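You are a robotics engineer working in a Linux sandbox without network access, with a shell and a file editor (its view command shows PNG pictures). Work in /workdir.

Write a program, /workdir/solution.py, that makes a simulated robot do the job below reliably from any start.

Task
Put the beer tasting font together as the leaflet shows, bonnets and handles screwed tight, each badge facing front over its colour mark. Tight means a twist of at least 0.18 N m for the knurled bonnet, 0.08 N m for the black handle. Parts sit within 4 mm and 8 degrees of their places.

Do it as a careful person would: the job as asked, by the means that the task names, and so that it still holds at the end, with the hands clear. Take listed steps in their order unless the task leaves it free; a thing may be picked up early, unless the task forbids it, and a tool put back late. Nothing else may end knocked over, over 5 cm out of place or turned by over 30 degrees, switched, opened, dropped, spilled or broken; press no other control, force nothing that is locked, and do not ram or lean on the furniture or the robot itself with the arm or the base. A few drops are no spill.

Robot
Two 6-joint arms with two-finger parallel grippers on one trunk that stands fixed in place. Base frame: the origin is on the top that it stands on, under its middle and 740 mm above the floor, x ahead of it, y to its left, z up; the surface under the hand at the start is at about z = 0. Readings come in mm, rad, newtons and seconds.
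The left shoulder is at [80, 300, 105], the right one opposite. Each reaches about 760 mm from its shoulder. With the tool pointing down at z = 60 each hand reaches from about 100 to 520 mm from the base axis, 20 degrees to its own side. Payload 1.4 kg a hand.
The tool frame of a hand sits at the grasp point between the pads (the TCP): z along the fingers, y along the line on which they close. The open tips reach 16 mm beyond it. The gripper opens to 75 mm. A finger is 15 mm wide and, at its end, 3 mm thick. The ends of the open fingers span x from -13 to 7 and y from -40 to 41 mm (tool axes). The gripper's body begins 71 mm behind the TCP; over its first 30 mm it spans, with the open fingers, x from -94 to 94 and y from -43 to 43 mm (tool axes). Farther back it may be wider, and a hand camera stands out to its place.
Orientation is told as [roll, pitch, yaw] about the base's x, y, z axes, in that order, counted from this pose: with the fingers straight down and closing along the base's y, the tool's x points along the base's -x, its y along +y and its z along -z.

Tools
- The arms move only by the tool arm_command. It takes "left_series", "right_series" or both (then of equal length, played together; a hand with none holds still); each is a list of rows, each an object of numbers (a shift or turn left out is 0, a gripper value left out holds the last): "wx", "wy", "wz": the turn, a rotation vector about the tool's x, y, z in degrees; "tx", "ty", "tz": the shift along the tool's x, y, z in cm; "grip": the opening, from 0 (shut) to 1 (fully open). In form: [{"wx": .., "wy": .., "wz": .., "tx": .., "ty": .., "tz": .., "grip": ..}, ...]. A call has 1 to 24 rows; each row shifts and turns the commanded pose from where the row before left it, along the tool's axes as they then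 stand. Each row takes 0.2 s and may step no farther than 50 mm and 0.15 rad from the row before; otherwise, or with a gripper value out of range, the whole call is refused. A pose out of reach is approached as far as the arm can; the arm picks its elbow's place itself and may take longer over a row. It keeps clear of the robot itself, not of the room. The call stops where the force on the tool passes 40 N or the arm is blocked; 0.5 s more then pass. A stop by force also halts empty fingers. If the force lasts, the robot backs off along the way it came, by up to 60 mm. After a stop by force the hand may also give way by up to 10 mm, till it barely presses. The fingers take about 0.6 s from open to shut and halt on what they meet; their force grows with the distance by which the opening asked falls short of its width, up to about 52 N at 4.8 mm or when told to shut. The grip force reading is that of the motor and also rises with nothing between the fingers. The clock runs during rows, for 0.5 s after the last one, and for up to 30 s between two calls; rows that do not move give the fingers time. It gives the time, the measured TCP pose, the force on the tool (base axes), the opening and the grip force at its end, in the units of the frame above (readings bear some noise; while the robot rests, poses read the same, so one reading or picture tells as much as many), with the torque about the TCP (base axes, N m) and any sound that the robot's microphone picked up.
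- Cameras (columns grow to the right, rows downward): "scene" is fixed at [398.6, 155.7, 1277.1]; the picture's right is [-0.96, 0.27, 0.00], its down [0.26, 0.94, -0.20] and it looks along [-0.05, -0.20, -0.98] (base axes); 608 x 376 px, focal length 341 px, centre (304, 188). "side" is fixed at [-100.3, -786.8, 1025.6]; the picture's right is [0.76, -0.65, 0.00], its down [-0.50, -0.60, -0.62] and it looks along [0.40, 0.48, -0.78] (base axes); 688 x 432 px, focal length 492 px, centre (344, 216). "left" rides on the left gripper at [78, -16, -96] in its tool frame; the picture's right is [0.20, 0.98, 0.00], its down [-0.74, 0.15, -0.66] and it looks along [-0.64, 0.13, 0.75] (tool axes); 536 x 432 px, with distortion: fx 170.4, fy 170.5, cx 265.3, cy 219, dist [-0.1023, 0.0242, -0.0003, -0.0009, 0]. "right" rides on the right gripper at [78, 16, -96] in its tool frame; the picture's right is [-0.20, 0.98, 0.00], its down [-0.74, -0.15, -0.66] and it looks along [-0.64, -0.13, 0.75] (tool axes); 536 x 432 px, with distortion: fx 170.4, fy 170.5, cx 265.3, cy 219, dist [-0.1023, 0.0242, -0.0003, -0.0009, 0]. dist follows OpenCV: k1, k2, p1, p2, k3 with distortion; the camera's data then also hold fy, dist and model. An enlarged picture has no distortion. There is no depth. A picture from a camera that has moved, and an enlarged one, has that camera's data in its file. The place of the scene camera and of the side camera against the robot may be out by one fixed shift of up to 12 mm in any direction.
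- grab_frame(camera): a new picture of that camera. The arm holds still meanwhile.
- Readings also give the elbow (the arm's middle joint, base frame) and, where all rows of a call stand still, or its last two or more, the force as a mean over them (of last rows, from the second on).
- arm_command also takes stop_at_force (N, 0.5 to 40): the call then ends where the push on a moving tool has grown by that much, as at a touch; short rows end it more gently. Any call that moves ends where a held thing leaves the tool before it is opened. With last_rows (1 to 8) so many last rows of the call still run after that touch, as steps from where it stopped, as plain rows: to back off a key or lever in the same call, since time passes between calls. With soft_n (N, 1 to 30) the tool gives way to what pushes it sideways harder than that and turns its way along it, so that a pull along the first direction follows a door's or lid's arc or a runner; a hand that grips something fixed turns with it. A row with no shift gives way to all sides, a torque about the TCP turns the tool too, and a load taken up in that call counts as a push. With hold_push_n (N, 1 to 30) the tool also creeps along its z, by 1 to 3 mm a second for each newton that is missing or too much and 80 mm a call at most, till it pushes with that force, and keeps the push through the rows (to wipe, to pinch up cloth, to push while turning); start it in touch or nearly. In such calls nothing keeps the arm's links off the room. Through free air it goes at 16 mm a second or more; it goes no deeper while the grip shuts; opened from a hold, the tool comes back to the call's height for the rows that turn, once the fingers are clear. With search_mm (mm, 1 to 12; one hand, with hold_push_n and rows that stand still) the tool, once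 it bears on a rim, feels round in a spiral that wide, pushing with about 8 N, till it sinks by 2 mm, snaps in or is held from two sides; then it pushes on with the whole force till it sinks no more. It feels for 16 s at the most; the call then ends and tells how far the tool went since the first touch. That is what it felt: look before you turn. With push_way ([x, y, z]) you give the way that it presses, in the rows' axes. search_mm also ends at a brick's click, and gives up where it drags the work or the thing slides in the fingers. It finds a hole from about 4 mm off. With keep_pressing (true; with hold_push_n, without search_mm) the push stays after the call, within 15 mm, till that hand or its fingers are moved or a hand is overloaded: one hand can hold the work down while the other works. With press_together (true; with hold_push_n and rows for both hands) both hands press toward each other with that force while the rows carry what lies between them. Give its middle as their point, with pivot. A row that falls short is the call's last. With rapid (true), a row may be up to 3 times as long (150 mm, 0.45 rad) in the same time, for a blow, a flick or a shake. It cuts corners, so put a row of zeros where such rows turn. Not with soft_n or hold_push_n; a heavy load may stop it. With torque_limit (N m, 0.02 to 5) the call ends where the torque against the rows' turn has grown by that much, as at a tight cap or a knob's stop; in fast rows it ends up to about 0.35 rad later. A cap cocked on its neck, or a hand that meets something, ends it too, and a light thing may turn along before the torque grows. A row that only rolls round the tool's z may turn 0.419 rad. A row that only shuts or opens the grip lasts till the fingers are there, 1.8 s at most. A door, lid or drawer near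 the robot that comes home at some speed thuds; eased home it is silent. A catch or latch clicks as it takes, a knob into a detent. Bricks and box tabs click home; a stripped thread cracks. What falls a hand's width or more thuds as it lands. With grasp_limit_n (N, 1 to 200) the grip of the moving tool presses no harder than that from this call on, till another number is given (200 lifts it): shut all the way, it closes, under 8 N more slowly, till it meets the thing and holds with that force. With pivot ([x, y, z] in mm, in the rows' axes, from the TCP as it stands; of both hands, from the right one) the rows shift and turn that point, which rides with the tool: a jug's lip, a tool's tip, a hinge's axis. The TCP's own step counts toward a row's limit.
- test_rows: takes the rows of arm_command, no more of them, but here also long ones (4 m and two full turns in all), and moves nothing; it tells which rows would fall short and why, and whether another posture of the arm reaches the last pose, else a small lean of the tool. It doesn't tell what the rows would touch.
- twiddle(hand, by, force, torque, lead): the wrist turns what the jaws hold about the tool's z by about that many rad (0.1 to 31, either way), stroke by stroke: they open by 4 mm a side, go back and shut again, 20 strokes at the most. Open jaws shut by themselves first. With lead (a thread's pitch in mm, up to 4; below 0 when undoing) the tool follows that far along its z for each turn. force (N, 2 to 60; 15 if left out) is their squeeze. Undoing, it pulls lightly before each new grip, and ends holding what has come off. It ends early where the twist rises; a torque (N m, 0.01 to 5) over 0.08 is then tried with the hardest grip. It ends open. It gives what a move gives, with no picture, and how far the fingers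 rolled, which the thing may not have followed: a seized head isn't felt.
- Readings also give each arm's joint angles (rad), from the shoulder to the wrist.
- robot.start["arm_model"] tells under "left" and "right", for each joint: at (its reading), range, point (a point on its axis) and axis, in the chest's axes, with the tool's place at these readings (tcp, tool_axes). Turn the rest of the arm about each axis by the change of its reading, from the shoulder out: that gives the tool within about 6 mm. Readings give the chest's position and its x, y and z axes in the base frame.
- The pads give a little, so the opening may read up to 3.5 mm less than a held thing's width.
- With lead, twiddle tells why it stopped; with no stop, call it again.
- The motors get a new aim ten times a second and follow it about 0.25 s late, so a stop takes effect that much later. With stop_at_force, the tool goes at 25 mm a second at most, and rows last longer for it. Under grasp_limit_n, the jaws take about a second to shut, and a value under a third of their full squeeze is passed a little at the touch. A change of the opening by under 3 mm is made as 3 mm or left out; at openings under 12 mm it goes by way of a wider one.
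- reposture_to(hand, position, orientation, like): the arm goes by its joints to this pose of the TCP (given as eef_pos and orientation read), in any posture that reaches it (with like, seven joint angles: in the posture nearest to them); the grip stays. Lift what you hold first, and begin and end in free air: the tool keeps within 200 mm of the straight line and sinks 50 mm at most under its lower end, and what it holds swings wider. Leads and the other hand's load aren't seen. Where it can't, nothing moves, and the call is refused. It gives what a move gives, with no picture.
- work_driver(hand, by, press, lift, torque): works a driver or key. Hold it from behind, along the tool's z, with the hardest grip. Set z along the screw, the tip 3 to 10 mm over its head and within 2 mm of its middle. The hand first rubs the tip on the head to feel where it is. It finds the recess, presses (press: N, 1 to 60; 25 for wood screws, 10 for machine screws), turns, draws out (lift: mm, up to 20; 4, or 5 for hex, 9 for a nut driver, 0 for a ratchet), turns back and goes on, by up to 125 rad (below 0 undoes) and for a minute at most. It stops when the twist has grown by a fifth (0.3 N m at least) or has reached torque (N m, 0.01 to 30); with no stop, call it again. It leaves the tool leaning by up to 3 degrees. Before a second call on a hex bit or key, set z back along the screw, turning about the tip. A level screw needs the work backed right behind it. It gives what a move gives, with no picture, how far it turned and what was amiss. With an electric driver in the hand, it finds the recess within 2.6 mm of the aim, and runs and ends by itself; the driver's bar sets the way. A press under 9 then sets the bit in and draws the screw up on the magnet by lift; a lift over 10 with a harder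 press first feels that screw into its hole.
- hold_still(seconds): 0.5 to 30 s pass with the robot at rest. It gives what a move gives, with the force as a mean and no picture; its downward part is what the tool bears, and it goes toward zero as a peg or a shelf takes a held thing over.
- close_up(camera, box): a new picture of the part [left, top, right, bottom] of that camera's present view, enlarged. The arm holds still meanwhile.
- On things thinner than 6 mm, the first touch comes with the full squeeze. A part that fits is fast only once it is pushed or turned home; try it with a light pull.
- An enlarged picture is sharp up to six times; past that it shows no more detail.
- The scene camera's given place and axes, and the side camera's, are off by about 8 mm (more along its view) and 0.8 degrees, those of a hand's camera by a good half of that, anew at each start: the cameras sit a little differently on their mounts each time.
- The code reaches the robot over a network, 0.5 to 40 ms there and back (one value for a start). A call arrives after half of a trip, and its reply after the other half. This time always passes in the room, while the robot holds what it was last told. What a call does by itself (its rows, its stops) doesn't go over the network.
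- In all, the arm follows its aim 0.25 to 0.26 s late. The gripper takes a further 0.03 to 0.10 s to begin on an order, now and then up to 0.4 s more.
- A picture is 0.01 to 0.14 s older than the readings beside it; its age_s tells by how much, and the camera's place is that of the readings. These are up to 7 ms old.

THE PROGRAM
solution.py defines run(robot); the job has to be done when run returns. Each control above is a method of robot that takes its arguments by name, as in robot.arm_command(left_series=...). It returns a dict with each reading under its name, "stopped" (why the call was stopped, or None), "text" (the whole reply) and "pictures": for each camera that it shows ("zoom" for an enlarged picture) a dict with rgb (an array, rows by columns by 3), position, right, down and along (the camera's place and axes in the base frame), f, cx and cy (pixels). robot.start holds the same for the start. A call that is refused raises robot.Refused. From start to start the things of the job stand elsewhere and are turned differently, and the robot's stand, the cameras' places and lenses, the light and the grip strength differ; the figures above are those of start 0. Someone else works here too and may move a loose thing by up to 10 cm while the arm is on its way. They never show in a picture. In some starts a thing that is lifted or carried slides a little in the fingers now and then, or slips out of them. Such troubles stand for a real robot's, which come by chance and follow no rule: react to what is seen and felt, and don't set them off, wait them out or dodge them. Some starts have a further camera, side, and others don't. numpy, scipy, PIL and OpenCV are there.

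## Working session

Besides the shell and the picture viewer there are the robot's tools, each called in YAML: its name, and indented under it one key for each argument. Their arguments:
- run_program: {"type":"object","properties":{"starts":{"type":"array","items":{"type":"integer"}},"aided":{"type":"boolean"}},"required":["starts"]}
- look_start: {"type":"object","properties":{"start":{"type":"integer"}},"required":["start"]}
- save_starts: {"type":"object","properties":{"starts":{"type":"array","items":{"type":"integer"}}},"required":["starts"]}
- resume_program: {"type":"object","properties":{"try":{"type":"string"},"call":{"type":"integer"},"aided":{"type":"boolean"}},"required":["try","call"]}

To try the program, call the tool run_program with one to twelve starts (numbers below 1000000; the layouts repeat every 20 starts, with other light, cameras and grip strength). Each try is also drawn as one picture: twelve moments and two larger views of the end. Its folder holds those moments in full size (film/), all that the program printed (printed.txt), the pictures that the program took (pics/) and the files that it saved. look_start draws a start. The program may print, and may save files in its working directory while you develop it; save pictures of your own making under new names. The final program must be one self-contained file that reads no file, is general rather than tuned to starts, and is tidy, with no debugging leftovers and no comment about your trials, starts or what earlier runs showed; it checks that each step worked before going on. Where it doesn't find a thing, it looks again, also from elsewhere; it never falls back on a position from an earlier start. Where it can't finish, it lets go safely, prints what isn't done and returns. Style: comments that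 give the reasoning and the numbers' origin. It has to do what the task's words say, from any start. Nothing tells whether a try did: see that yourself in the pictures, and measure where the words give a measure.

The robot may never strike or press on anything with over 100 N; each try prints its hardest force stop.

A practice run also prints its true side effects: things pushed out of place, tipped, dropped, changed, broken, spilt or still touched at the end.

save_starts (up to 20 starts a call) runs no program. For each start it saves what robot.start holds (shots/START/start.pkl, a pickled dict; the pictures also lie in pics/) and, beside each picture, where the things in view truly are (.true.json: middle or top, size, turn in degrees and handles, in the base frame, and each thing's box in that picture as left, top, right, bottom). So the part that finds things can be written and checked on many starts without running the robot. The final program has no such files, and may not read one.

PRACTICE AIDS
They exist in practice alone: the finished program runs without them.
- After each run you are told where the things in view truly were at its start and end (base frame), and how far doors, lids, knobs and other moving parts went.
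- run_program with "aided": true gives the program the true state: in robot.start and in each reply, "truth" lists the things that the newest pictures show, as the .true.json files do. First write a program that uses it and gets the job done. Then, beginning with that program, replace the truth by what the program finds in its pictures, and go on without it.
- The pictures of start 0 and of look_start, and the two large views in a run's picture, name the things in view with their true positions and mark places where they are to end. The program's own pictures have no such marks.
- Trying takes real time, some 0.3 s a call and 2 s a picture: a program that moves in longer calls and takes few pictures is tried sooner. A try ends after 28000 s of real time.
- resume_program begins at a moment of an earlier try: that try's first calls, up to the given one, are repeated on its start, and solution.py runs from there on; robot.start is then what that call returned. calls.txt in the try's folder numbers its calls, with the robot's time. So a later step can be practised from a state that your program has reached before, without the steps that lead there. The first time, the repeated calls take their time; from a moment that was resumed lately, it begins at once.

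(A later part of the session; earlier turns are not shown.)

```bash
cd /workdir; ls; wc -l src/*.py dev/*.py; cat mk; cat src/a_geom.py
```

```text
__pycache__
dev
mk
pics
runs
shots
solution.py
src
start0
v
   174 src/a_geom.py
   394 src/b_vision.py
    80 src/c_models.py
   121 src/d_hand.py
   234 src/e_arm.py
    63 src/f_bench.py
   150 src/g_find.py
    54 dev/ba.py
    90 dev/base.py
    21 dev/coll.py
    25 dev/e1.py
    14 dev/e10.py
    21 dev/e2.py
    25 dev/e3.py
    11 dev/e4.py
    25 dev/e5.py
    26 dev/e6.py
    11 dev/e7.py
    10 dev/e8.py
    17 dev/e9.py
   142 dev/eng.py
    55 dev/fit.py
    60 dev/fontm.py
    69 dev/harness.py
    12 dev/off.py
    51 dev/pm.py
     3 dev/pre.py
    69 dev/pre2.py
    23 dev/t1.py
    36 dev/t10.py
    40 dev/t2.py
    31 dev/t3.py
    16 dev/t4.py
    36 dev/t5.py
     9 dev/t6.py
    25 dev/t7.py
    29 dev/t8.py
    26 dev/t9.py
    32 dev/util.py
    52 dev/x.py
  2382 total
#!/bin/sh
cd /workdir; cat src/*.py dev/harness.py "$@" > solution.py; python -m py_compile solution.py
import itertools
import math

import cv2
import numpy as np
from scipy.spatial import ConvexHull
from scipy.spatial.transform import Rotation

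DEG = math.pi / 180
X, Y, Z = np.eye(3)


class Failed(Exception):
    """A step could not be done; the message says which."""


# ======================================================================== geometry
# Poses are 4 x 4 matrices in mm. A twist is a shift followed by a rotation vector.

def pose(R=np.eye(3), p=(0, 0, 0)):
    T = np.eye(4)
    T[:3, :3], T[:3, 3] = R, p
    return T


def shift(x=0., y=0., z=0.):
    return pose(p=(x, y, z))


def rotation(vector):
    return cv2.Rodrigues(np.asarray(vector, float))[0]


def turn(axis, angle):
    return pose(rotation(np.asarray(axis) * angle))


def rotvec(R):
    sine = np.array([R[2, 1] - R[1, 2], R[0, 2] - R[2, 0], R[1, 0] - R[0, 1]]) / 2
    size, cosine = np.linalg.norm(sine), (R[0, 0] + R[1, 1] + R[2, 2] - 1) / 2
    if size < 1e-6:
        return sine if cosine > 0 else cv2.Rodrigues(np.array(R[:3, :3]))[0].ravel()
    return sine * math.atan2(size, cosine) / size


def twist(x):
    return pose(rotation(x[3:]), x[:3])


def untwist(T):
    return np.r_[T[:3, 3], rotvec(T)]


def inv(T):
    return pose(T[:3, :3].T, -T[:3, :3].T @ T[:3, 3])


def apply(T, points):
    return np.asarray(points, float) @ T[:3, :3].T + T[:3, 3]


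def adjoint(T):
    """Carries a small twist from the frame T into the frame that T is given in."""
    A = np.kron(np.eye(2), T[:3, :3])
    A[:3, 3:] = np.cross(T[:3, 3], T[:3, :3].T).T
    return A


def unit(v):
    v = np.asarray(v, float)
    return v / np.maximum(np.linalg.norm(v, axis=-1, keepdims=True), 1e-12)


def across(u):
    a = unit(np.cross(u, Y if abs(u[1]) < .9 else X))
    return a, np.cross(u, a)


def flat(x, y, yaw=0., z=0.):
    return shift(x, y, z) @ turn(Z, yaw)


def yaw_of(T):
    return math.atan2(T[1, 0], T[0, 0])


def lean_of(T):
    return math.acos(np.clip(T[2, 2], -1, 1))


def between(A, B, share):
    return pose(A[:3, :3] @ rotation(share * rotvec(inv(A) @ B)),
                A[:3, 3] + share * (B[:3, 3] - A[:3, 3]))


def apart(A, B):
    """Distance and angle between two poses."""
    return np.linalg.norm(A[:3, 3] - B[:3, 3]), np.linalg.norm(rotvec(inv(A) @ B))


def spread(*sigmas):
    return np.diag(np.square(np.hstack(sigmas)))


def lattice(*axes):
    """All combinations of steps; an axis is (reach, step), or 0 to stay put."""
    steps = [np.arange(-round(a[0] / a[1]), round(a[0] / a[1]) + 1) * a[1] if a else [0.]
             for a in axes]
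    return np.stack(np.meshgrid(*steps, indexing='ij'), -1).reshape(-1, len(axes)).astype(float)


# ======================================================================== kinematics
# Link lengths and joint ranges are those of robot.start["arm_model"], in a chain that
# points straight up at zero: yaw, three pitch joints, a sideways joint and the roll.

SIDE = {'left': 1, 'right': -1}
FINGERS_DOWN = pose(np.diag([-1., 1., -1.]))
JOINT_AXES = np.array([Z, Y, Y, Y, X, Z])
LINKS = np.array([[20, 0, 0], [0, 0, 264], [-60, 0, 245], [0, 0, 74], [0, 0, 0], [44, 0, 166.3]])
# The elbow's lower bound keeps the arm 0.25 rad short of stretched, where it is unsteady.
JOINT_RANGE = np.array([[-2.5, 2.5], [-1.536, 2.059], [.49, 3.054],
                        [-1.536, 1.536], [-1.536, 1.536], [-2.059, 2.059]])


def arm_base(hand):
    return np.array([60., 300. * SIDE[hand], 105.])


def pointing(position, heading=0., tilt=0.):
    """Tool pose with the fingers swung up from straight down by tilt, toward heading."""
    return flat(*position[:2], heading, position[2]) @ turn(Y, -tilt) @ FINGERS_DOWN


def chain(hand, q):
    """A point on each joint's axis, the axes, and the tool's pose."""
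    R, p, points, axes = np.eye(3), arm_base(hand), [], []
    for angle, axis, link in zip(q, JOINT_AXES, LINKS):
        points.append(p)
        axes.append(R @ axis)
        R = R @ rotation(axis * angle)
        p = p + R @ link
    return np.array(points), np.array(axes), pose(R, p)


def solve_joints(hand, T):
    """Elbow-up joint angles for a tool pose; out of reach, the elbow comes out straight."""
    R = T[:3, :3]
    wrist = T[:3, 3] - R @ LINKS[5] - arm_base(hand)
    q0 = math.atan2(wrist[1], wrist[0])
    R = rotation(-q0 * Z) @ R
    q4 = -math.asin(min(max(R[1, 2], -1), 1))
    pitch = math.atan2(R[0, 2], R[2, 2]) % (2 * math.pi)
    rest = rotation(-q4 * X) @ rotation(-pitch * Y) @ R
    out = math.hypot(wrist[0], wrist[1]) - LINKS[0, 0] - LINKS[3, 2] * math.sin(pitch)
    up = wrist[2] - LINKS[3, 2] * math.cos(pitch)
    upper, fore = LINKS[1, 2], math.hypot(LINKS[2, 0], LINKS[2, 2])
    bend = math.acos(min(max((out ** 2 + up ** 2 - upper ** 2 - fore ** 2) / (2 * upper * fore), -1), 1))
    q1 = math.atan2(out, up) - math.atan2(fore * math.sin(bend), upper + fore * math.cos(bend))
    q2 = bend + math.atan2(-LINKS[2, 0], LINKS[2, 2])
    return np.array([q0, q1, q2, pitch - q1 - q2, q4, math.atan2(rest[1, 0], rest[0, 0])])


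def joint_room(q):
    """How far (rad) the joint nearest to an end of its range is from it."""
    return min((q - JOINT_RANGE[:, 0]).min(), (JOINT_RANGE[:, 1] - q).min())


def gravity_torques(points, axes, T):
    """Rough load on each joint (N m), from masses guessed by the links' sizes."""
    centres = np.array([(points[1] + points[2]) / 2, (points[2] + points[3]) / 2, points[4],
                        points[4] + 35 * axes[5], apply(T, [-40, 0, -90])])
    weights = np.triu(np.ones((6, 5)), -1) * [1.2, .9, .45, .4, .65] * 9.81e-3
    arms = centres[None] - points[:, None]
    return (weights * (arms[..., 0] * axes[:, None, 1] - arms[..., 1] * axes[:, None, 0])).sum(1)
```

```bash
cd /workdir; cat src/b_vision.py
```

```text
# ======================================================================== solids
# Things are modelled by a few solids. Each can list the edges that it shows to an eye, tell
# which sight lines it blocks, and give its distance from points. Its "look" weighs red, green
# and blue so that the sum rises from the background to the solid; ANY takes any contrast.

ANY, DARK, WHITE, WARM = (0., 0., 0.), (-1 / 3,) * 3, (0., 0., 1.), (1., 0., -1.)
FLAT_END, NO_END = 'flat', None


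def samples(length, gap):
    count = int(np.clip(length / gap, 1, 120))
    return (np.arange(count) + .5) / count


class Solid:
    """edges() yields points, tangent, outward direction and the number of faces seen there:
    one on an outline, two on a crease. A weight of 0 marks a solid that is not looked for."""

    def __init__(self, look=ANY, weight=1.):
        self.look, self.weight = look, weight

    def hides(self, eye, sights):
        return np.zeros(len(sights), bool)

    def distance(self, points):
        return np.full(len(points), np.inf)


class Hull(Solid):
    """The convex hull of some corners, grown by a margin. It only blocks the view."""

    def __init__(self, corners, margin=0.):
        super().__init__(weight=0)
        planes = np.unique(ConvexHull(corners).equations.round(5), axis=0)
        self.normals, self.offsets = planes[:, :3], planes[:, 3] - margin

    def hides(self, eye, sights):
        rate = sights @ self.normals.T
        t = -(self.normals @ eye + self.offsets) / np.where(rate == 0, 1e-9, rate)
        return np.where(rate < 0, t, 0).max(1) < np.where(rate >= 0, t, 1).min(1).clip(max=1)

    def distance(self, points):
        return (points @ self.normals.T + self.offsets).max(1)


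class Box(Solid):
    """With face (an outward normal), only the rim of that face is looked for."""

    def __init__(self, corner, opposite, look=ANY, weight=1., face=None):
        super().__init__(look, weight)
        self.lo, self.hi = np.minimum(corner, opposite) * 1., np.maximum(corner, opposite) * 1.
        self.face = face

    def edges(self, eye, gap):
        for a, sb, sc in itertools.product(range(3), (-1, 1), (-1, 1)):
            along, n1, n2 = np.eye(3)[[a, a - 1, a - 2]] * [[1], [sb], [sc]]
            if self.face is not None and (n1 + n2) @ self.face < .5:
                continue
            start, length = np.where(n1 + n2 > 0, self.hi, self.lo), (self.hi - self.lo)[a]
            points = start + np.outer(samples(length, gap(start + along * length / 2)) * length, along)
            if self.face is None:
                yield points, along, n1 + n2, int((eye - start) @ n1 > 0) + int((eye - start) @ n2 > 0)
            else:
                yield points, along, n1 + n2 - self.face, int((eye - start) @ self.face > 0)

    def hides(self, eye, sights):
        sights = np.where(sights == 0, 1e-9, sights)
        a, b = (self.lo - eye) / sights, (self.hi - eye) / sights
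        return np.minimum(a, b).max(1).clip(min=0) < np.maximum(a, b).min(1).clip(max=1)

    def distance(self, points):
        d = np.maximum(self.lo - points, points - self.hi)
        return np.linalg.norm(np.maximum(d, 0), axis=1) + np.minimum(d.max(1), 0)


class Rod(Solid):
    """A cylinder or cone from a to b. An end is FLAT_END, NO_END (its rim is not looked for)
    or, on a rounded shape, the slope (radius per length) of the cone that carries on."""

    def __init__(self, a, b, r0, r1=None, look=ANY, weight=1., ends=(FLAT_END, FLAT_END), sides=True):
        super().__init__(look, weight)
        self.a, self.b = np.array(a, float), np.array(b, float)
        self.length, self.axis = np.linalg.norm(self.b - self.a), unit(self.b - self.a)
        self.r0, self.r1, self.ends, self.sides = r0, r0 if r1 is None else r1, ends, sides
        self.slope, self.plane = (self.r1 - r0) / self.length, np.array(across(self.axis))

    def edges(self, eye, gap):
        u = self.axis
        for end, centre, r, way in zip(self.ends, (self.a, self.b), (self.r0, self.r1), (-1, 1)):
            if end is not NO_END:
                radial, tangent = circle(self.plane, r, gap(centre))
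                points = centre + r * radial
                this = unit(radial - self.slope * u)
                beyond = way * u if end == FLAT_END else unit(radial - end * u)
                faces = (((eye - points) * this).sum(1) > 0) * 1 + (((eye - points) * beyond).sum(1) > 0)
                yield points, tangent, this + beyond, faces if end == FLAT_END else faces % 2
        height = (eye - self.a) @ u
        out = eye - self.a - height * u
        cosine = (self.r0 + self.slope * height) / max(np.linalg.norm(out), 1e-6)
        if self.sides and abs(cosine) < 1:
            for way in (-1, 1):
                radial = cosine * unit(out) + way * math.sqrt(1 - cosine ** 2) * (unit(out) @ self.plane[0] * self.plane[1] - unit(out) @ self.plane[1] * self.plane[0])
                along, t = u + self.slope * radial, samples(self.length, gap((self.a + self.b) / 2))
                yield self.a + self.r0 * radial + np.outer(t * self.length, along), unit(along), radial, 1

    def hides(self, eye, sights):
        height, rise = (eye - self.a) @ self.axis, sights @ self.axis
        out, drift = self.plane @ (eye - self.a), sights @ self.plane.T
        ends = np.array([[-height], [self.length - height]]) / np.where(rise == 0, 1e-9, rise)
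        t0, t1 = ends.min(0).clip(min=0), ends.max(0).clip(max=1)
        r = self.r0 + self.slope * height - .3
        a = (drift ** 2).sum(1) - (self.slope * rise) ** 2
        b, c = drift @ out - r * self.slope * rise, out @ out - r * r
        t = np.array([t0, t1, np.clip(-b / np.where(a == 0, 1e-9, a), t0, t1)])
        return (t0 < t1) & (((a * t + 2 * b) * t + c).min(0) < 0)

    def distance(self, points):
        height = (points - self.a) @ self.axis
        out = (np.linalg.norm((points - self.a) @ self.plane.T, axis=1)
               - self.r0 - self.slope * np.clip(height, 0, self.length))
        height = np.maximum(-height, height - self.length)
        return np.hypot(np.maximum(out, 0), np.maximum(height, 0)) + np.minimum(np.maximum(out, height), 0)


class Ball(Solid):
    def __init__(self, centre, r, look=ANY, weight=1.):
        super().__init__(look, weight)
        self.centre, self.r = np.array(centre, float), r

    def edges(self, eye, gap):
        u, cosine = unit(eye - self.centre), min(self.r / np.linalg.norm(eye - self.centre), .99)
        radial, tangent = circle(np.array(across(u)), self.r, gap(self.centre))
        yield self.centre + self.r * (cosine * u + math.sqrt(1 - cosine ** 2) * radial), tangent, radial, 1

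    def hides(self, eye, sights):
        t = np.clip(sights @ (self.centre - eye) / (sights ** 2).sum(1), 0, 1)
        return np.linalg.norm(eye + t[:, None] * sights - self.centre, axis=1) < self.r - .3

    def distance(self, points):
        return np.linalg.norm(points - self.centre, axis=1) - self.r


class Ring(Solid):
    """The rim of a round patch or hole on a face with this normal."""

    def __init__(self, centre, normal, r, look=ANY, weight=1.):
        super().__init__(look, weight)
        self.centre, self.normal, self.r = np.array(centre, float), normal, r

    def edges(self, eye, gap):
        radial, tangent = circle(np.array(across(self.normal)), self.r, gap(self.centre))
        yield self.centre + self.r * radial, tangent, radial, int((eye - self.centre) @ self.normal > 0)


class Line(Solid):
    def __init__(self, a, b, outward, look=ANY, weight=1.):
        super().__init__(look, weight)
        self.a, self.b, self.outward = np.array(a, float), np.array(b, float), np.array(outward, float)

    def edges(self, eye, gap):
        t = samples(np.linalg.norm(self.b - self.a), gap((self.a + self.b) / 2))
        yield self.a + np.outer(t, self.b - self.a), unit(self.b - self.a), self.outward, 1


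def circle(plane, r, gap):
    t = samples(2 * math.pi * r, gap) * 2 * math.pi
    cos, sin = np.cos(t), np.sin(t)
    return np.column_stack([cos, sin]) @ plane, np.column_stack([-sin, cos]) @ plane


def upright(x, y, z0, z1, r0, r1=None, **how):
    return Rod((x, y, z0), (x, y, z1), r0, r1, **how)


def turned(profile, **how):
    """A rounded convex shape about z, from (height, radius) pairs, flat on top."""
    slopes = [(b[1] - a[1]) / (b[0] - a[0]) for a, b in zip(profile, profile[1:])]
    return [upright(0, 0, a[0], b[0], a[1], b[1], ends=(NO_END, end), **how)
            for a, b, end in zip(profile, profile[1:], slopes[1:] + [-99.])]


class Thing:
    """Solids with a pose T, all within radius of the point middle (in the thing's axes)."""

    def __init__(self, name, solids, middle, radius, T=None):
        self.name, self.solids, self.middle, self.radius, self.T = name, solids, middle, radius, T

    def centre(self):
        return apply(self.T, self.middle)

    def hides(self, eye, sights):
        hidden = np.zeros(len(sights), bool)
        near = np.flatnonzero(Ball(self.centre(), self.radius).hides(eye, sights))
        if len(near):
            eye, sights = apply(inv(self.T), eye), sights[near] @ self.T[:3, :3]
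            hidden[near] = np.any([s.hides(eye, sights) for s in self.solids], 0)
        return hidden


# ======================================================================== edge fitting

class Picture:
    """A picture with its lens and the pose C of its camera (x right, y down, z ahead)."""

    def __init__(self, data, C=None):
        self.rgb, self.f, self.dist = data['rgb'], data['f'], data.get('dist')
        self.scale = np.array([data['f'], data.get('fy') or data['f']])
        # The given centre counts from the picture's corner, arrays from the first pixel's middle.
        self.centre = np.array([data['cx'], data['cy']]) - .5
        self.size = np.array(self.rgb.shape[1::-1])
        axes = np.column_stack([data['right'], data['down'], data['along']])
        self.C = pose(rotation(rotvec(axes)), data['position']) if C is None else C
        self.cache = {}

    def pixels(self, points):
        """Pixels of points that are given in the camera's axes."""
        xy = points[..., :2] / np.maximum(points[..., 2:], 1e-3)
        if self.dist is not None:
            k1, k2, p1, p2, k3 = self.dist
            r2 = np.minimum((xy ** 2).sum(-1, keepdims=True), 6.)
            xy = xy * (1 + r2 * (k1 + r2 * (k2 + r2 * k3)) + 2 * xy @ [[p2], [p1]]) + r2 * [p2, p1]
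        return self.centre + self.scale * xy

    def shows(self, points, border=3):
        uv = self.pixels(points)
        return (((uv > border) & (uv < self.size - 1 - border)).all(-1)
                & (np.hypot(points[..., 0], points[..., 1]) < 2.4 * points[..., 2]))

    def blurred(self, sigma):
        if sigma not in self.cache:
            self.cache[sigma] = cv2.GaussianBlur(self.rgb.astype(np.float32), (0, 0), sigma)
        return self.cache[sigma]

    def gradients(self, sigma):
        """Colour gradients relative to the brightness, so that the light does not matter."""
        if ('gradients', sigma) not in self.cache:
            image = self.blurred(sigma)
            gain = sigma / (image.mean(2, keepdims=True) + 30)
            self.cache['gradients', sigma] = np.stack([np.gradient(image, axis=k) * gain for k in (1, 0)], 2)
        return self.cache['gradients', sigma]


FINE_REACH = 4.     # mrad: half a millimetre at the fingers, about how true the models are
# Columns of a table of edge points.
POINT, TANGENT, OUTWARD, LOOK, WEIGHT, SOLID = slice(0, 3), slice(3, 6), slice(6, 9), slice(9, 12), 12, 13


def seen_edges(picture, solids, T, blockers=(), spacing=5):
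    """Edge points, spacing pixels apart, that solids at the pose T show in the picture."""
    to_camera = inv(picture.C) @ T
    eye, tables = inv(to_camera)[:3, 3], [np.zeros((0, 14))]

    def gap(point):
        return spacing * math.dist(point, eye) / picture.f

    for k, solid in enumerate(solids):
        for points, tangent, outward, faces in solid.edges(eye, gap) if solid.weight else ():
            e = np.zeros((len(points), 14))
            e[:, POINT], e[:, TANGENT], e[:, OUTWARD], e[:, WEIGHT], e[:, SOLID] = points, tangent, outward, faces, k
            e[e[:, WEIGHT] == 1, LOOK] = solid.look
            e[:, WEIGHT] = solid.weight * np.array([0, 1, .5])[e[:, WEIGHT].astype(int)]
            tables.append(e)
    e = np.concatenate(tables)
    e = e[(e[:, WEIGHT] > 0) & picture.shows(apply(to_camera, e[:, POINT]))]
    # Sight lines stop 0.6 mm short, or a face that merely ends at an edge would hide it.
    sights = e[:, POINT] - eye - .6 * unit(e[:, POINT] - eye)
    hidden = np.zeros(len(e), bool)
    for k, solid in enumerate(solids):
        hidden |= solid.hides(eye, sights) & (e[:, SOLID] != k)
    for thing in blockers:
        hidden |= thing.hides(picture.C[:3, 3], sights @ T[:3, :3].T)
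    return e[~hidden]


def edge_pixels(picture, e, to_camera):
    """Pixel, inward normal and tangent of each edge point."""
    uv, ahead, outside = (picture.pixels(apply(to_camera, e[:, POINT] + .2 * step))
                          for step in (0, e[:, TANGENT], e[:, OUTWARD]))
    tangent = unit(ahead - uv)
    normal = tangent[:, ::-1] * [-1, 1]
    return uv, normal * np.where((normal * (outside - uv)).sum(1) > 0, -1, 1)[:, None], tangent


def edge_rates(picture, e, to_camera, uv, normal):
    """Pixels that each edge point moves along its normal, per unit of a twist of the model."""
    moved = picture.pixels(apply(to_camera, e[:, None, POINT] + .01 * np.eye(3)))
    rate = ((moved - uv[:, None]) * normal[:, None]).sum(2) / .01
    return np.hstack([rate, np.cross(e[:, POINT], rate)])


def edge_candidates(picture, uv, normal, tangent, look, reach):
    """Offset along the normal and relative contrast of the three best edges near each point."""
    step, image = max(.5, reach / 16), picture.blurred(round(max(.7, reach / 8), 1))
    d = np.arange(-reach - 2 * step, reach + 2.5 * step, step)
    line = uv[:, None] + d[:, None] * normal[:, None]
    profile = sum(cv2.remap(image, (line + side * max(step, 1) * tangent[:, None]).astype(np.float32), None,
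                            cv2.INTER_LINEAR, borderMode=cv2.BORDER_REPLICATE) for side in (-1.3, 0, 1.3)) / 3
    slope = (profile[:, 2:] - profile[:, :-2]) / (2 * step)
    strength = np.where(look.any(1)[:, None], (slope * look[:, None]).sum(2), np.linalg.norm(slope, axis=2) / 1.7)
    a, b, c = strength[:, :-2], strength[:, 1:-1], strength[:, 2:]
    contrast = np.where((b >= a) & (b > c), b / (profile[:, 2:-2].mean(2) + 30), 0)
    offset = d[2:-2] + step * .5 * (a - c) / np.minimum(a - 2 * b + c, -1e-6)
    best = np.argsort(-contrast, 1)[:, :3]
    return np.take_along_axis(offset, best, 1), np.take_along_axis(contrast, best, 1)


class Fit:
    """Moves a model from the pose T by the twist x that lays its edges on the pictures'.

    views pairs each picture with the model's solids. prior is the covariance of x. reaches are the shrinking distances (mrad of view) within
    which edges are sought. score is the share of the model's edges that were found."""

    def __init__(self, views, T, prior, reaches, blockers=(), start=None):
        self.x = np.zeros(6) if start is None else np.array(start, float)
        self.T, self.cov, self.score, self.hits, self.count = T @ twist(self.x), prior, 0., 0., 0.
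        stiffness = np.linalg.inv(prior)
        for k, reach in enumerate(reaches):
            if k in (0, len(reaches) // 2):
                edges = [(p, seen_edges(p, solids, self.T, blockers)) for p, solids in views]
            found = [self._search(p, e, reach) for p, e in edges if len(e) > 2]
            if not found:
                self.score = self.hits = 0.
                return
            self._step(*map(np.concatenate, zip(*found)), stiffness)
            self.T = T @ twist(self.x)

    def _search(self, picture, e, reach):
        to_camera, reach = inv(picture.C) @ self.T, max(1.5, reach * picture.f / 1000)
        uv, normal, tangent = edge_pixels(picture, e, to_camera)
        return (edge_rates(picture, e, to_camera, uv, normal), e[:, WEIGHT], np.full(len(e), reach),
                *edge_candidates(picture, uv, normal, tangent, e[:, LOOK], reach))

    def _step(self, J, weight, reach, offsets, contrasts, stiffness):
        """Robust least squares, in which each point takes its likeliest candidate anew.
        A contrast of 0.008 is the cameras' grain; from 0.05 on an edge is plain."""
        d, rows = np.zeros(6), np.arange(len(J))
        for width in np.outer((.6, .6, .3, .3, .3, .3), reach):
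            errors = offsets - (J @ d)[:, None]
            pick = (np.minimum(contrasts, .12) * np.exp(-.5 * (errors / width[:, None]) ** 2)).argmax(1)
            error, contrast = errors[rows, pick], contrasts[rows, pick] - .008
            w = weight * np.clip(contrast / .04, 0, 1) / (4 * width * (1 + (error / width) ** 2)) ** 2
            self.cov = np.linalg.inv(J.T @ (J * w[:, None]) + stiffness)
            d = self.cov @ (J.T @ (offsets[rows, pick] * w) - stiffness @ self.x)
        self.x = untwist(twist(self.x) @ twist(d))
        self.hits = weight @ (np.clip(contrast / .02, 0, 1) * np.exp(-.5 * (error / np.maximum(.7, reach / 3)) ** 2))
        self.count = weight.sum()
        self.score = self.hits / self.count


def search(views, T, prior, blockers=(), budget=3000, keep=3):
    """The best Fit, begun from those of many trial poses whose edges match best.

    The trials fill the prior out to 2.7 sigma, most densely where the pictures change most.
    A narrow picture joins the trials only if no wider one from its camera is there."""
    root, seen = np.linalg.cholesky(prior), []
    for picture, solids in views:
        if not any(p.C is picture.C and p.f < picture.f for p, _ in views):
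            e = seen_edges(picture, solids, T, blockers)
            e = e[np.linspace(0, len(e) - 1, min(len(e), 200)).astype(int)]
            if len(e) > 4:
                uv, normal, _ = edge_pixels(picture, e, inv(picture.C) @ T)
                seen.append((picture, e, normal, edge_rates(picture, e, inv(picture.C) @ T, uv, normal)))
    if not seen:
        return Fit(views, T, prior, (FINE_REACH,), blockers)
    rates = np.concatenate([rate * 1000 / picture.f for picture, _, _, rate in seen]) @ root
    squares, ways = np.linalg.eigh(rates.T @ rates / len(rates))
    motion, step = np.sqrt(squares.clip(min=1e-9)), max(3., 1500 / max(p.f for p, *_ in seen))
    while np.prod(2 * np.floor(2.7 * motion / step) + 1) > 2 * budget:
        step *= 1.1
    trials = lattice(*[(math.floor(2.7 * m / step), 1) for m in motion])
    trials = trials[np.linalg.norm(trials * step / motion, axis=1) < 2.9]
    twists = (trials * step / motion) @ (root @ ways).T
    scores = sum(edge_scores(*view[:3], T, twists, step) for view in seen)
    reaches, fits = np.geomspace(2.5 * step, FINE_REACH, 6), []
    while len(fits) < keep and np.isfinite(scores.max()):
        fits.append(Fit(views, T, prior, reaches, blockers, twists[scores.argmax()]))
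        scores[np.abs(trials - trials[scores.argmax()]).max(1) < 2] = -np.inf
    return max(fits, key=lambda fit: fit.hits)


def edge_scores(picture, e, normal, T, twists, step):
    """For each twist, the contrast across the edge points, in a picture blurred to the step."""
    gradients = picture.gradients(round(max(1., .7 * step * picture.f / 1000), 1))
    scores = []
    for some in np.array_split(twists, len(twists) // 1000 + 1):
        moved = e[:, POINT] @ Rotation.from_rotvec(some[:, 3:]).as_matrix().transpose(0, 2, 1) + some[:, None, :3]
        uv = picture.pixels(apply(inv(picture.C) @ T, moved)).round().astype(int)
        inside = uv.clip(0, picture.size - 1)
        slope = np.einsum('hnij,ni->hnj', gradients[inside[..., 1], inside[..., 0]], normal)
        strength = np.where(e[:, LOOK].any(1), (slope * e[:, LOOK]).sum(2), .5 * np.abs(slope.mean(2)))
        scores.append((strength.clip(-.03, .1) * (inside == uv).all(2)) @ e[:, WEIGHT])
    return np.concatenate(scores)
```

```bash
cd /workdir; cat src/c_models.py src/d_hand.py
```

```text
# ======================================================================== the things
# Sizes come from fitting these solids to hand-camera pictures from many sides.
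# The font's origin is on the table under its column; x points from the taps to the column.

TAP_X, TAP_PITCH, TAP_TOP, SOCKET_TOP = -89.9, 95., 197.7, 214.7
PLATE_TOP, FENCE_X, BOARD_TOP = 8.2, -81.2, 10.
BRIGHT = (1 / 3,) * 3
COLOURS = {'yellow': (0., 1., -1.), 'blue': (-1., 0., 1.), 'red': (1., -1., 0.)}


def font_model():
    solids = [Box((-194.4, -149, 0), (52.9, 149, PLATE_TOP), weight=.5),
              Box((FENCE_X, -141.8, PLATE_TOP), (-75.9, 141.8, 17.3), DARK),
              upright(0, 0, 22, 169.9, 27.2, look=WARM, ends=(NO_END, NO_END)),
              upright(0, 0, PLATE_TOP, 13.2, 43.4, look=WARM, weight=.5, sides=False),
              Rod((0, -132, 169.9), (0, 132, 169.9), 26.4, look=WARM)]
    solids += [Box((-132.5, s * 136.75, PLATE_TOP), (FENCE_X, s * 141.8, 17.3), DARK) for s in (-1, 1)]
    for y in (TAP_PITCH, 0, -TAP_PITCH):
        solids += [Box((-7.45, y - 14.45, 192), (7.45, y + 14.45, SOCKET_TOP), DARK),
                   Box((-7.75, y - 12.15, 200.6), (-7.45, y + 12.15, 212.1), BRIGHT, face=-X),
                   upright(TAP_X, y, 184, TAP_TOP, 11.05, ends=(NO_END, FLAT_END)),
                   upright(TAP_X, y, 154, 184, 13.5, ends=(NO_END, NO_END)),
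                   Rod((TAP_X, y, 166.2), (-33, y, 166.2), 7.9, weight=.5, ends=(NO_END, NO_END)),
                   Rod((-33, y, 166.2), (-15, y, 166.2), 15, weight=0),
                   upright(-111.5, y, 112, 141, 6, weight=.5, ends=(FLAT_END, NO_END)),
                   Rod((-111.5, y, 141), (-100, y, 160.7), 6, weight=.3, ends=(NO_END, NO_END))]
    return Thing('font', solids, (-70, 0, 100), 230)


def parts_board_model():
    solids = [Box((-109.2, -64.2, 0), (109.2, 64.2, BOARD_TOP), WARM), Box((-100, -60, BOARD_TOP), (100, -30, 21.2))]
    solids += [upright(x, 0, BOARD_TOP, 18, 7.2, look=DARK, weight=.3, ends=(NO_END, NO_END)) for x in (-75, 0, 75)]
    return Thing('parts board', solids, (0, 0, 10), 130)


def handle_board_model():
    solids = [Box((-109.4, -64.4, 0), (109.4, 64.4, BOARD_TOP), WARM)]
    solids += [Box((x - 7.55, -42.35, BOARD_TOP), (x + 7.55, -13.65, 25.8)) for x in (-75, 0, 75)]
    return Thing('handle board', solids, (0, 0, 10), 130)


def leaflet_model(width):
    """A card, 297 mm high, that leans back by 30 degrees on a stand. It faces -x."""
    corners = np.array([(0, 1, 0), (0, -1, 0), (148, -1, 257), (148, 1, 257)]) * [1, width / 2, 1]
    rim = [Line(a, b, (a + b) / 2 - corners.mean(0), BRIGHT) for a, b in zip(corners, np.roll(corners, 1, 0))]
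    return Thing('leaflet', rim + [Hull(np.vstack([corners, corners[:2] + 200 * X]), -1)], (90, 0, 110), 290)


def part_model(kind, colour=None):
    """A part's origin is the middle of its foot. A badge faces -x; tray and grid lie along x."""
    if kind == 'pin':
        solids = [upright(0, 0, 0, 14, 3, ends=(FLAT_END, NO_END)), Ball((0, 0, 20), 7),
                  upright(0, 0, 26, 66, 3.9, ends=(NO_END, FLAT_END))]
    elif kind == 'washer':
        solids = [upright(0, 0, 0, 5, 10.45, look=WHITE), Ring((0, 0, 5), Z, 4.8, (0., 0., -1.), .5)]
    elif kind == 'bonnet':
        solids = [upright(0, 0, 0, 15.9, 15.6), Ring((0, 0, 15.9), Z, 4.8, DARK)]
    elif kind == 'handle':
        solids = [upright(0, 0, 0, 15.7, 9.2, look=WARM)]
        solids += turned([(15.7, 9.2), (64.5, 13.25), (71, 12.05), (74.3, 5)], look=DARK)
    elif kind == 'badge':
        solids = [Rod((-3.4, 0, 47), (3.4, 0, 47), 29, weight=0), Ring((-3.4, 0, 47), -X, 29.05, COLOURS.get(colour, ANY)),
                  Rod((-3.4, 0, 47), (3.4, 0, 47), 29, look=DARK, weight=.5, ends=(NO_END, FLAT_END), sides=False),
                  Box((-3.5, -11, 0), (3.5, 11, 20), DARK, .5)]
    elif kind == 'tray':
        solids = [Box((-134.5, -27.7, 0), (134.5, 27.7, 21.5), DARK)]
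    else:
        solids = [Box((-134.8, -27.8, 6.2), (134.8, 27.8, 13.8)), Box((-125.5, -20.3, 13.8), (125.5, 20.3, 13.81), DARK, face=Z)]
    height, radius = {'pin': (66, 35), 'washer': (5, 12), 'bonnet': (16, 19), 'handle': (75, 40),
                      'badge': (76, 42), 'tray': (22, 140), 'grid': (14, 140)}[kind]
    part = Thing(f'{colour} {kind}' if colour else kind, solids, (0, 0, height / 2), radius)
    part.kind, part.colour, part.height = kind, colour, height
    return part


# Where the parts belong on their boards: kind, y and z. They come in threes, 75 mm apart in x.
STORED = {'parts board': (('pin', -45, BOARD_TOP), ('washer', 0, 18), ('bonnet', 44.5, BOARD_TOP)),
          'handle board': (('handle', 45, BOARD_TOP), ('badge', -28, BOARD_TOP))}


# ======================================================================== the hand's shape
# Tool axes; y counts from a pad's face. Measured in pictures of the gripper: each finger is a
# triangle with a straight edge on the camera's side and a long wing on the other.

FINGER = np.array([[7, 0, 16], [-6, 0, 16], [7, 3.4, 16], [-6, 3.4, 16], [14, 0, -66],
                   [13, 26, -52], [13, 26, -70], [-50, 0, -38], [-50, 12, -38], [-50, 20, -70], [-50, 0, -70]])
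WING = np.array([[x, y, z] for x, z in ((-50, -38), (-50, -70), (-90, -63), (-90, -70)) for y in (0, 14)])
PAD_CORNER = np.array([7., 0., 16.])
FULL_WIDTH = 75.


def hand_solids(width, margin):
    fingers = [Hull((part + [0, width / 2, 0]) * [1, s, 1], margin) for part in (FINGER, WING) for s in (-1, 1)]
    return fingers + [Box((-94, -46, -64), (14, 46, -110), weight=0), upright(-44, 0, -200, -110, 38, weight=0)]


def finger_edges(width, eye):
    """The fingers' outlines as the hand's camera, at eye, sees them against the table."""
    lines = []
    for s in (-1, 1):
        def line(a, b, outward, weight=1.):
            a, b = ((np.array(p) + [0, width / 2, 0]) * [1, s, 1] for p in (a, b))
            lines.append(Line(a, b, np.array(outward) * [1, s, 1], DARK, weight))

        beside = s * eye[1] - width / 2
        line((9.7, 8.1, -18.5), (11.6, 19.45, -48), Y)
        for y in (.6, 1.1):
            line((7, y, 16), (7, y + .3, 16), Z, 2.)
        if beside < -5:
            line((7.1, 3.5, 13.5), (9.4, 6.85, -13.5), Y)
            if width > 10:
                line((-6.2, -.3, 14), (-50.5, 2.2, -38), -Y)
        elif beside > 5 and width > 10:
            line((7, -.75, 14), (15.3, 2.4, -48), -Y)
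    return lines


def hand_balls(width, eye):
    """Points with radii that cover the hand and its camera, for keeping clear of things."""
    balls = []
    for z in (16, 8, 0, -10, -20, -30, -40, -50, -60, -68):
        wing, edge = np.interp(-z, [-16, 38, 52, 63], [-6, -50, -64, -90]), np.interp(-z, [-16, 68], [7, 14])
        thick = np.interp(-z, [-16, 16, 52], [3.4, 7.5, 26])
        for x in np.linspace(wing, edge, int((edge - wing) / 11) + 2):
            outside = min(thick, np.interp(x, [-90, -50, 13], [14, 20, 26]))
            balls += [(x, s * (width / 2 + y), z, 0) for s in (-1, 1) for y in (0, outside)]
    balls += [(x, y, -84, 13) for x in np.linspace(-80, 0, 6) for y in (-31, -10, 10, 31)]
    balls += [(-44, 0, z, r) for z, r in ((-112, 34), (-140, 36), (-166, 42))]
    lens = eye + [7, 0, -9]
    balls += [(*lens, 30)] + [(*(lens + t * ([-13, 0, -122] - lens)), 14) for t in (.35, .55, .75)]
    return np.array(balls)


def find_mount(pictures, widths, nominal):
    """The camera's pose in the tool's axes, from pictures of the fingers at several openings.
    It is within 13 mm and about half a degree of the nominal one."""
    for picture in pictures:
        picture.C = nominal.copy()
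    views = [(p, finger_edges(w, nominal[:3, 3])) for p, w in zip(pictures, widths)]
    fit = search(views, np.eye(4), spread([5.5] * 3, [.003] * 3))
    return inv(fit.T) @ nominal, fit.score


# ======================================================================== the arm's errors

class Posture:
    """Where the tool truly is at given joint readings, learnt from sightings of known things.

    A Kalman filter holds the joints' zero errors, the base's and the tool's offsets, the
    joints' give under gravity, and a rest that holds only near the last sighting. Together
    they reach 20 mm and 6 degrees; what is left after a few sightings is about a millimetre."""

    ZERO, BASE, TOOL, GIVE, NEAR = slice(0, 6), slice(6, 12), slice(12, 18), slice(18, 24), slice(24, 30)
    NEAR_SIGMA = (.0015, .0015, .0015, .0025, .0025, .0025)
    BASE_PIVOT = shift(400, 0, 0)

    def __init__(self, hand):
        self.hand, self.last = hand, np.zeros(6)
        self.x = np.zeros(30)
        self.x[self.GIVE] = 0, .001, .001, .002, 0, 0
        self.cov = spread((.015, .015, .02, .04, .04, .05), (15, 15, 8, .02, .02, .015),
                          [1.2] * 3, [.008] * 3, (0, .001, .0015, .005, .005, 0), self.NEAR_SIGMA)

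    def nearness(self, q):
        return math.exp(-((q - self.last) ** 2).sum() / .5)

    def bent(self, q):
        load = gravity_torques(*chain(self.hand, q))
        return q + self.x[self.ZERO] + load * self.x[self.GIVE] + self.nearness(q) * self.x[self.NEAR]

    def base(self):
        return self.BASE_PIVOT @ twist(self.x[self.BASE]) @ inv(self.BASE_PIVOT)

    def tool(self, q):
        return self.base() @ chain(self.hand, self.bent(q))[2] @ twist(self.x[self.TOOL])

    def joints(self, T):
        """The readings at which the tool truly is at T."""
        q = want = solve_joints(self.hand, inv(self.base()) @ T @ inv(twist(self.x[self.TOOL])))
        for _ in range(2):
            q = q + want - self.bent(q)
        return q

    def move_to(self, q):
        """Prepares for a sighting at q. Returns the tool's world twist per unit of each error."""
        if not np.array_equal(q, self.last):
            keep = np.ones(30)
            keep[self.NEAR] = self.nearness(q)
            self.x, self.cov, self.last = self.x * keep, self.cov * np.outer(keep, keep), q
            self.cov[self.NEAR, self.NEAR] += spread(self.NEAR_SIGMA) * (1.05 - keep[-1] ** 2)
        points, axes, T = chain(self.hand, self.bent(q))
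        J = adjoint(self.base()) @ np.hstack([np.cross(points, axes), axes]).T
        return np.hstack([J, adjoint(self.BASE_PIVOT), adjoint(self.tool(q)), J * gravity_torques(points, axes, T), J])

    def learn(self, rate, prior, x, cov):
        """A fit found the twist x = rate @ errors + others, its covariance fell from prior to cov."""
        gain = self.cov @ rate.T @ np.linalg.inv(prior)
        self.x = self.x + gain @ x
        self.cov = self.cov - gain @ (prior - cov) @ gain.T
```

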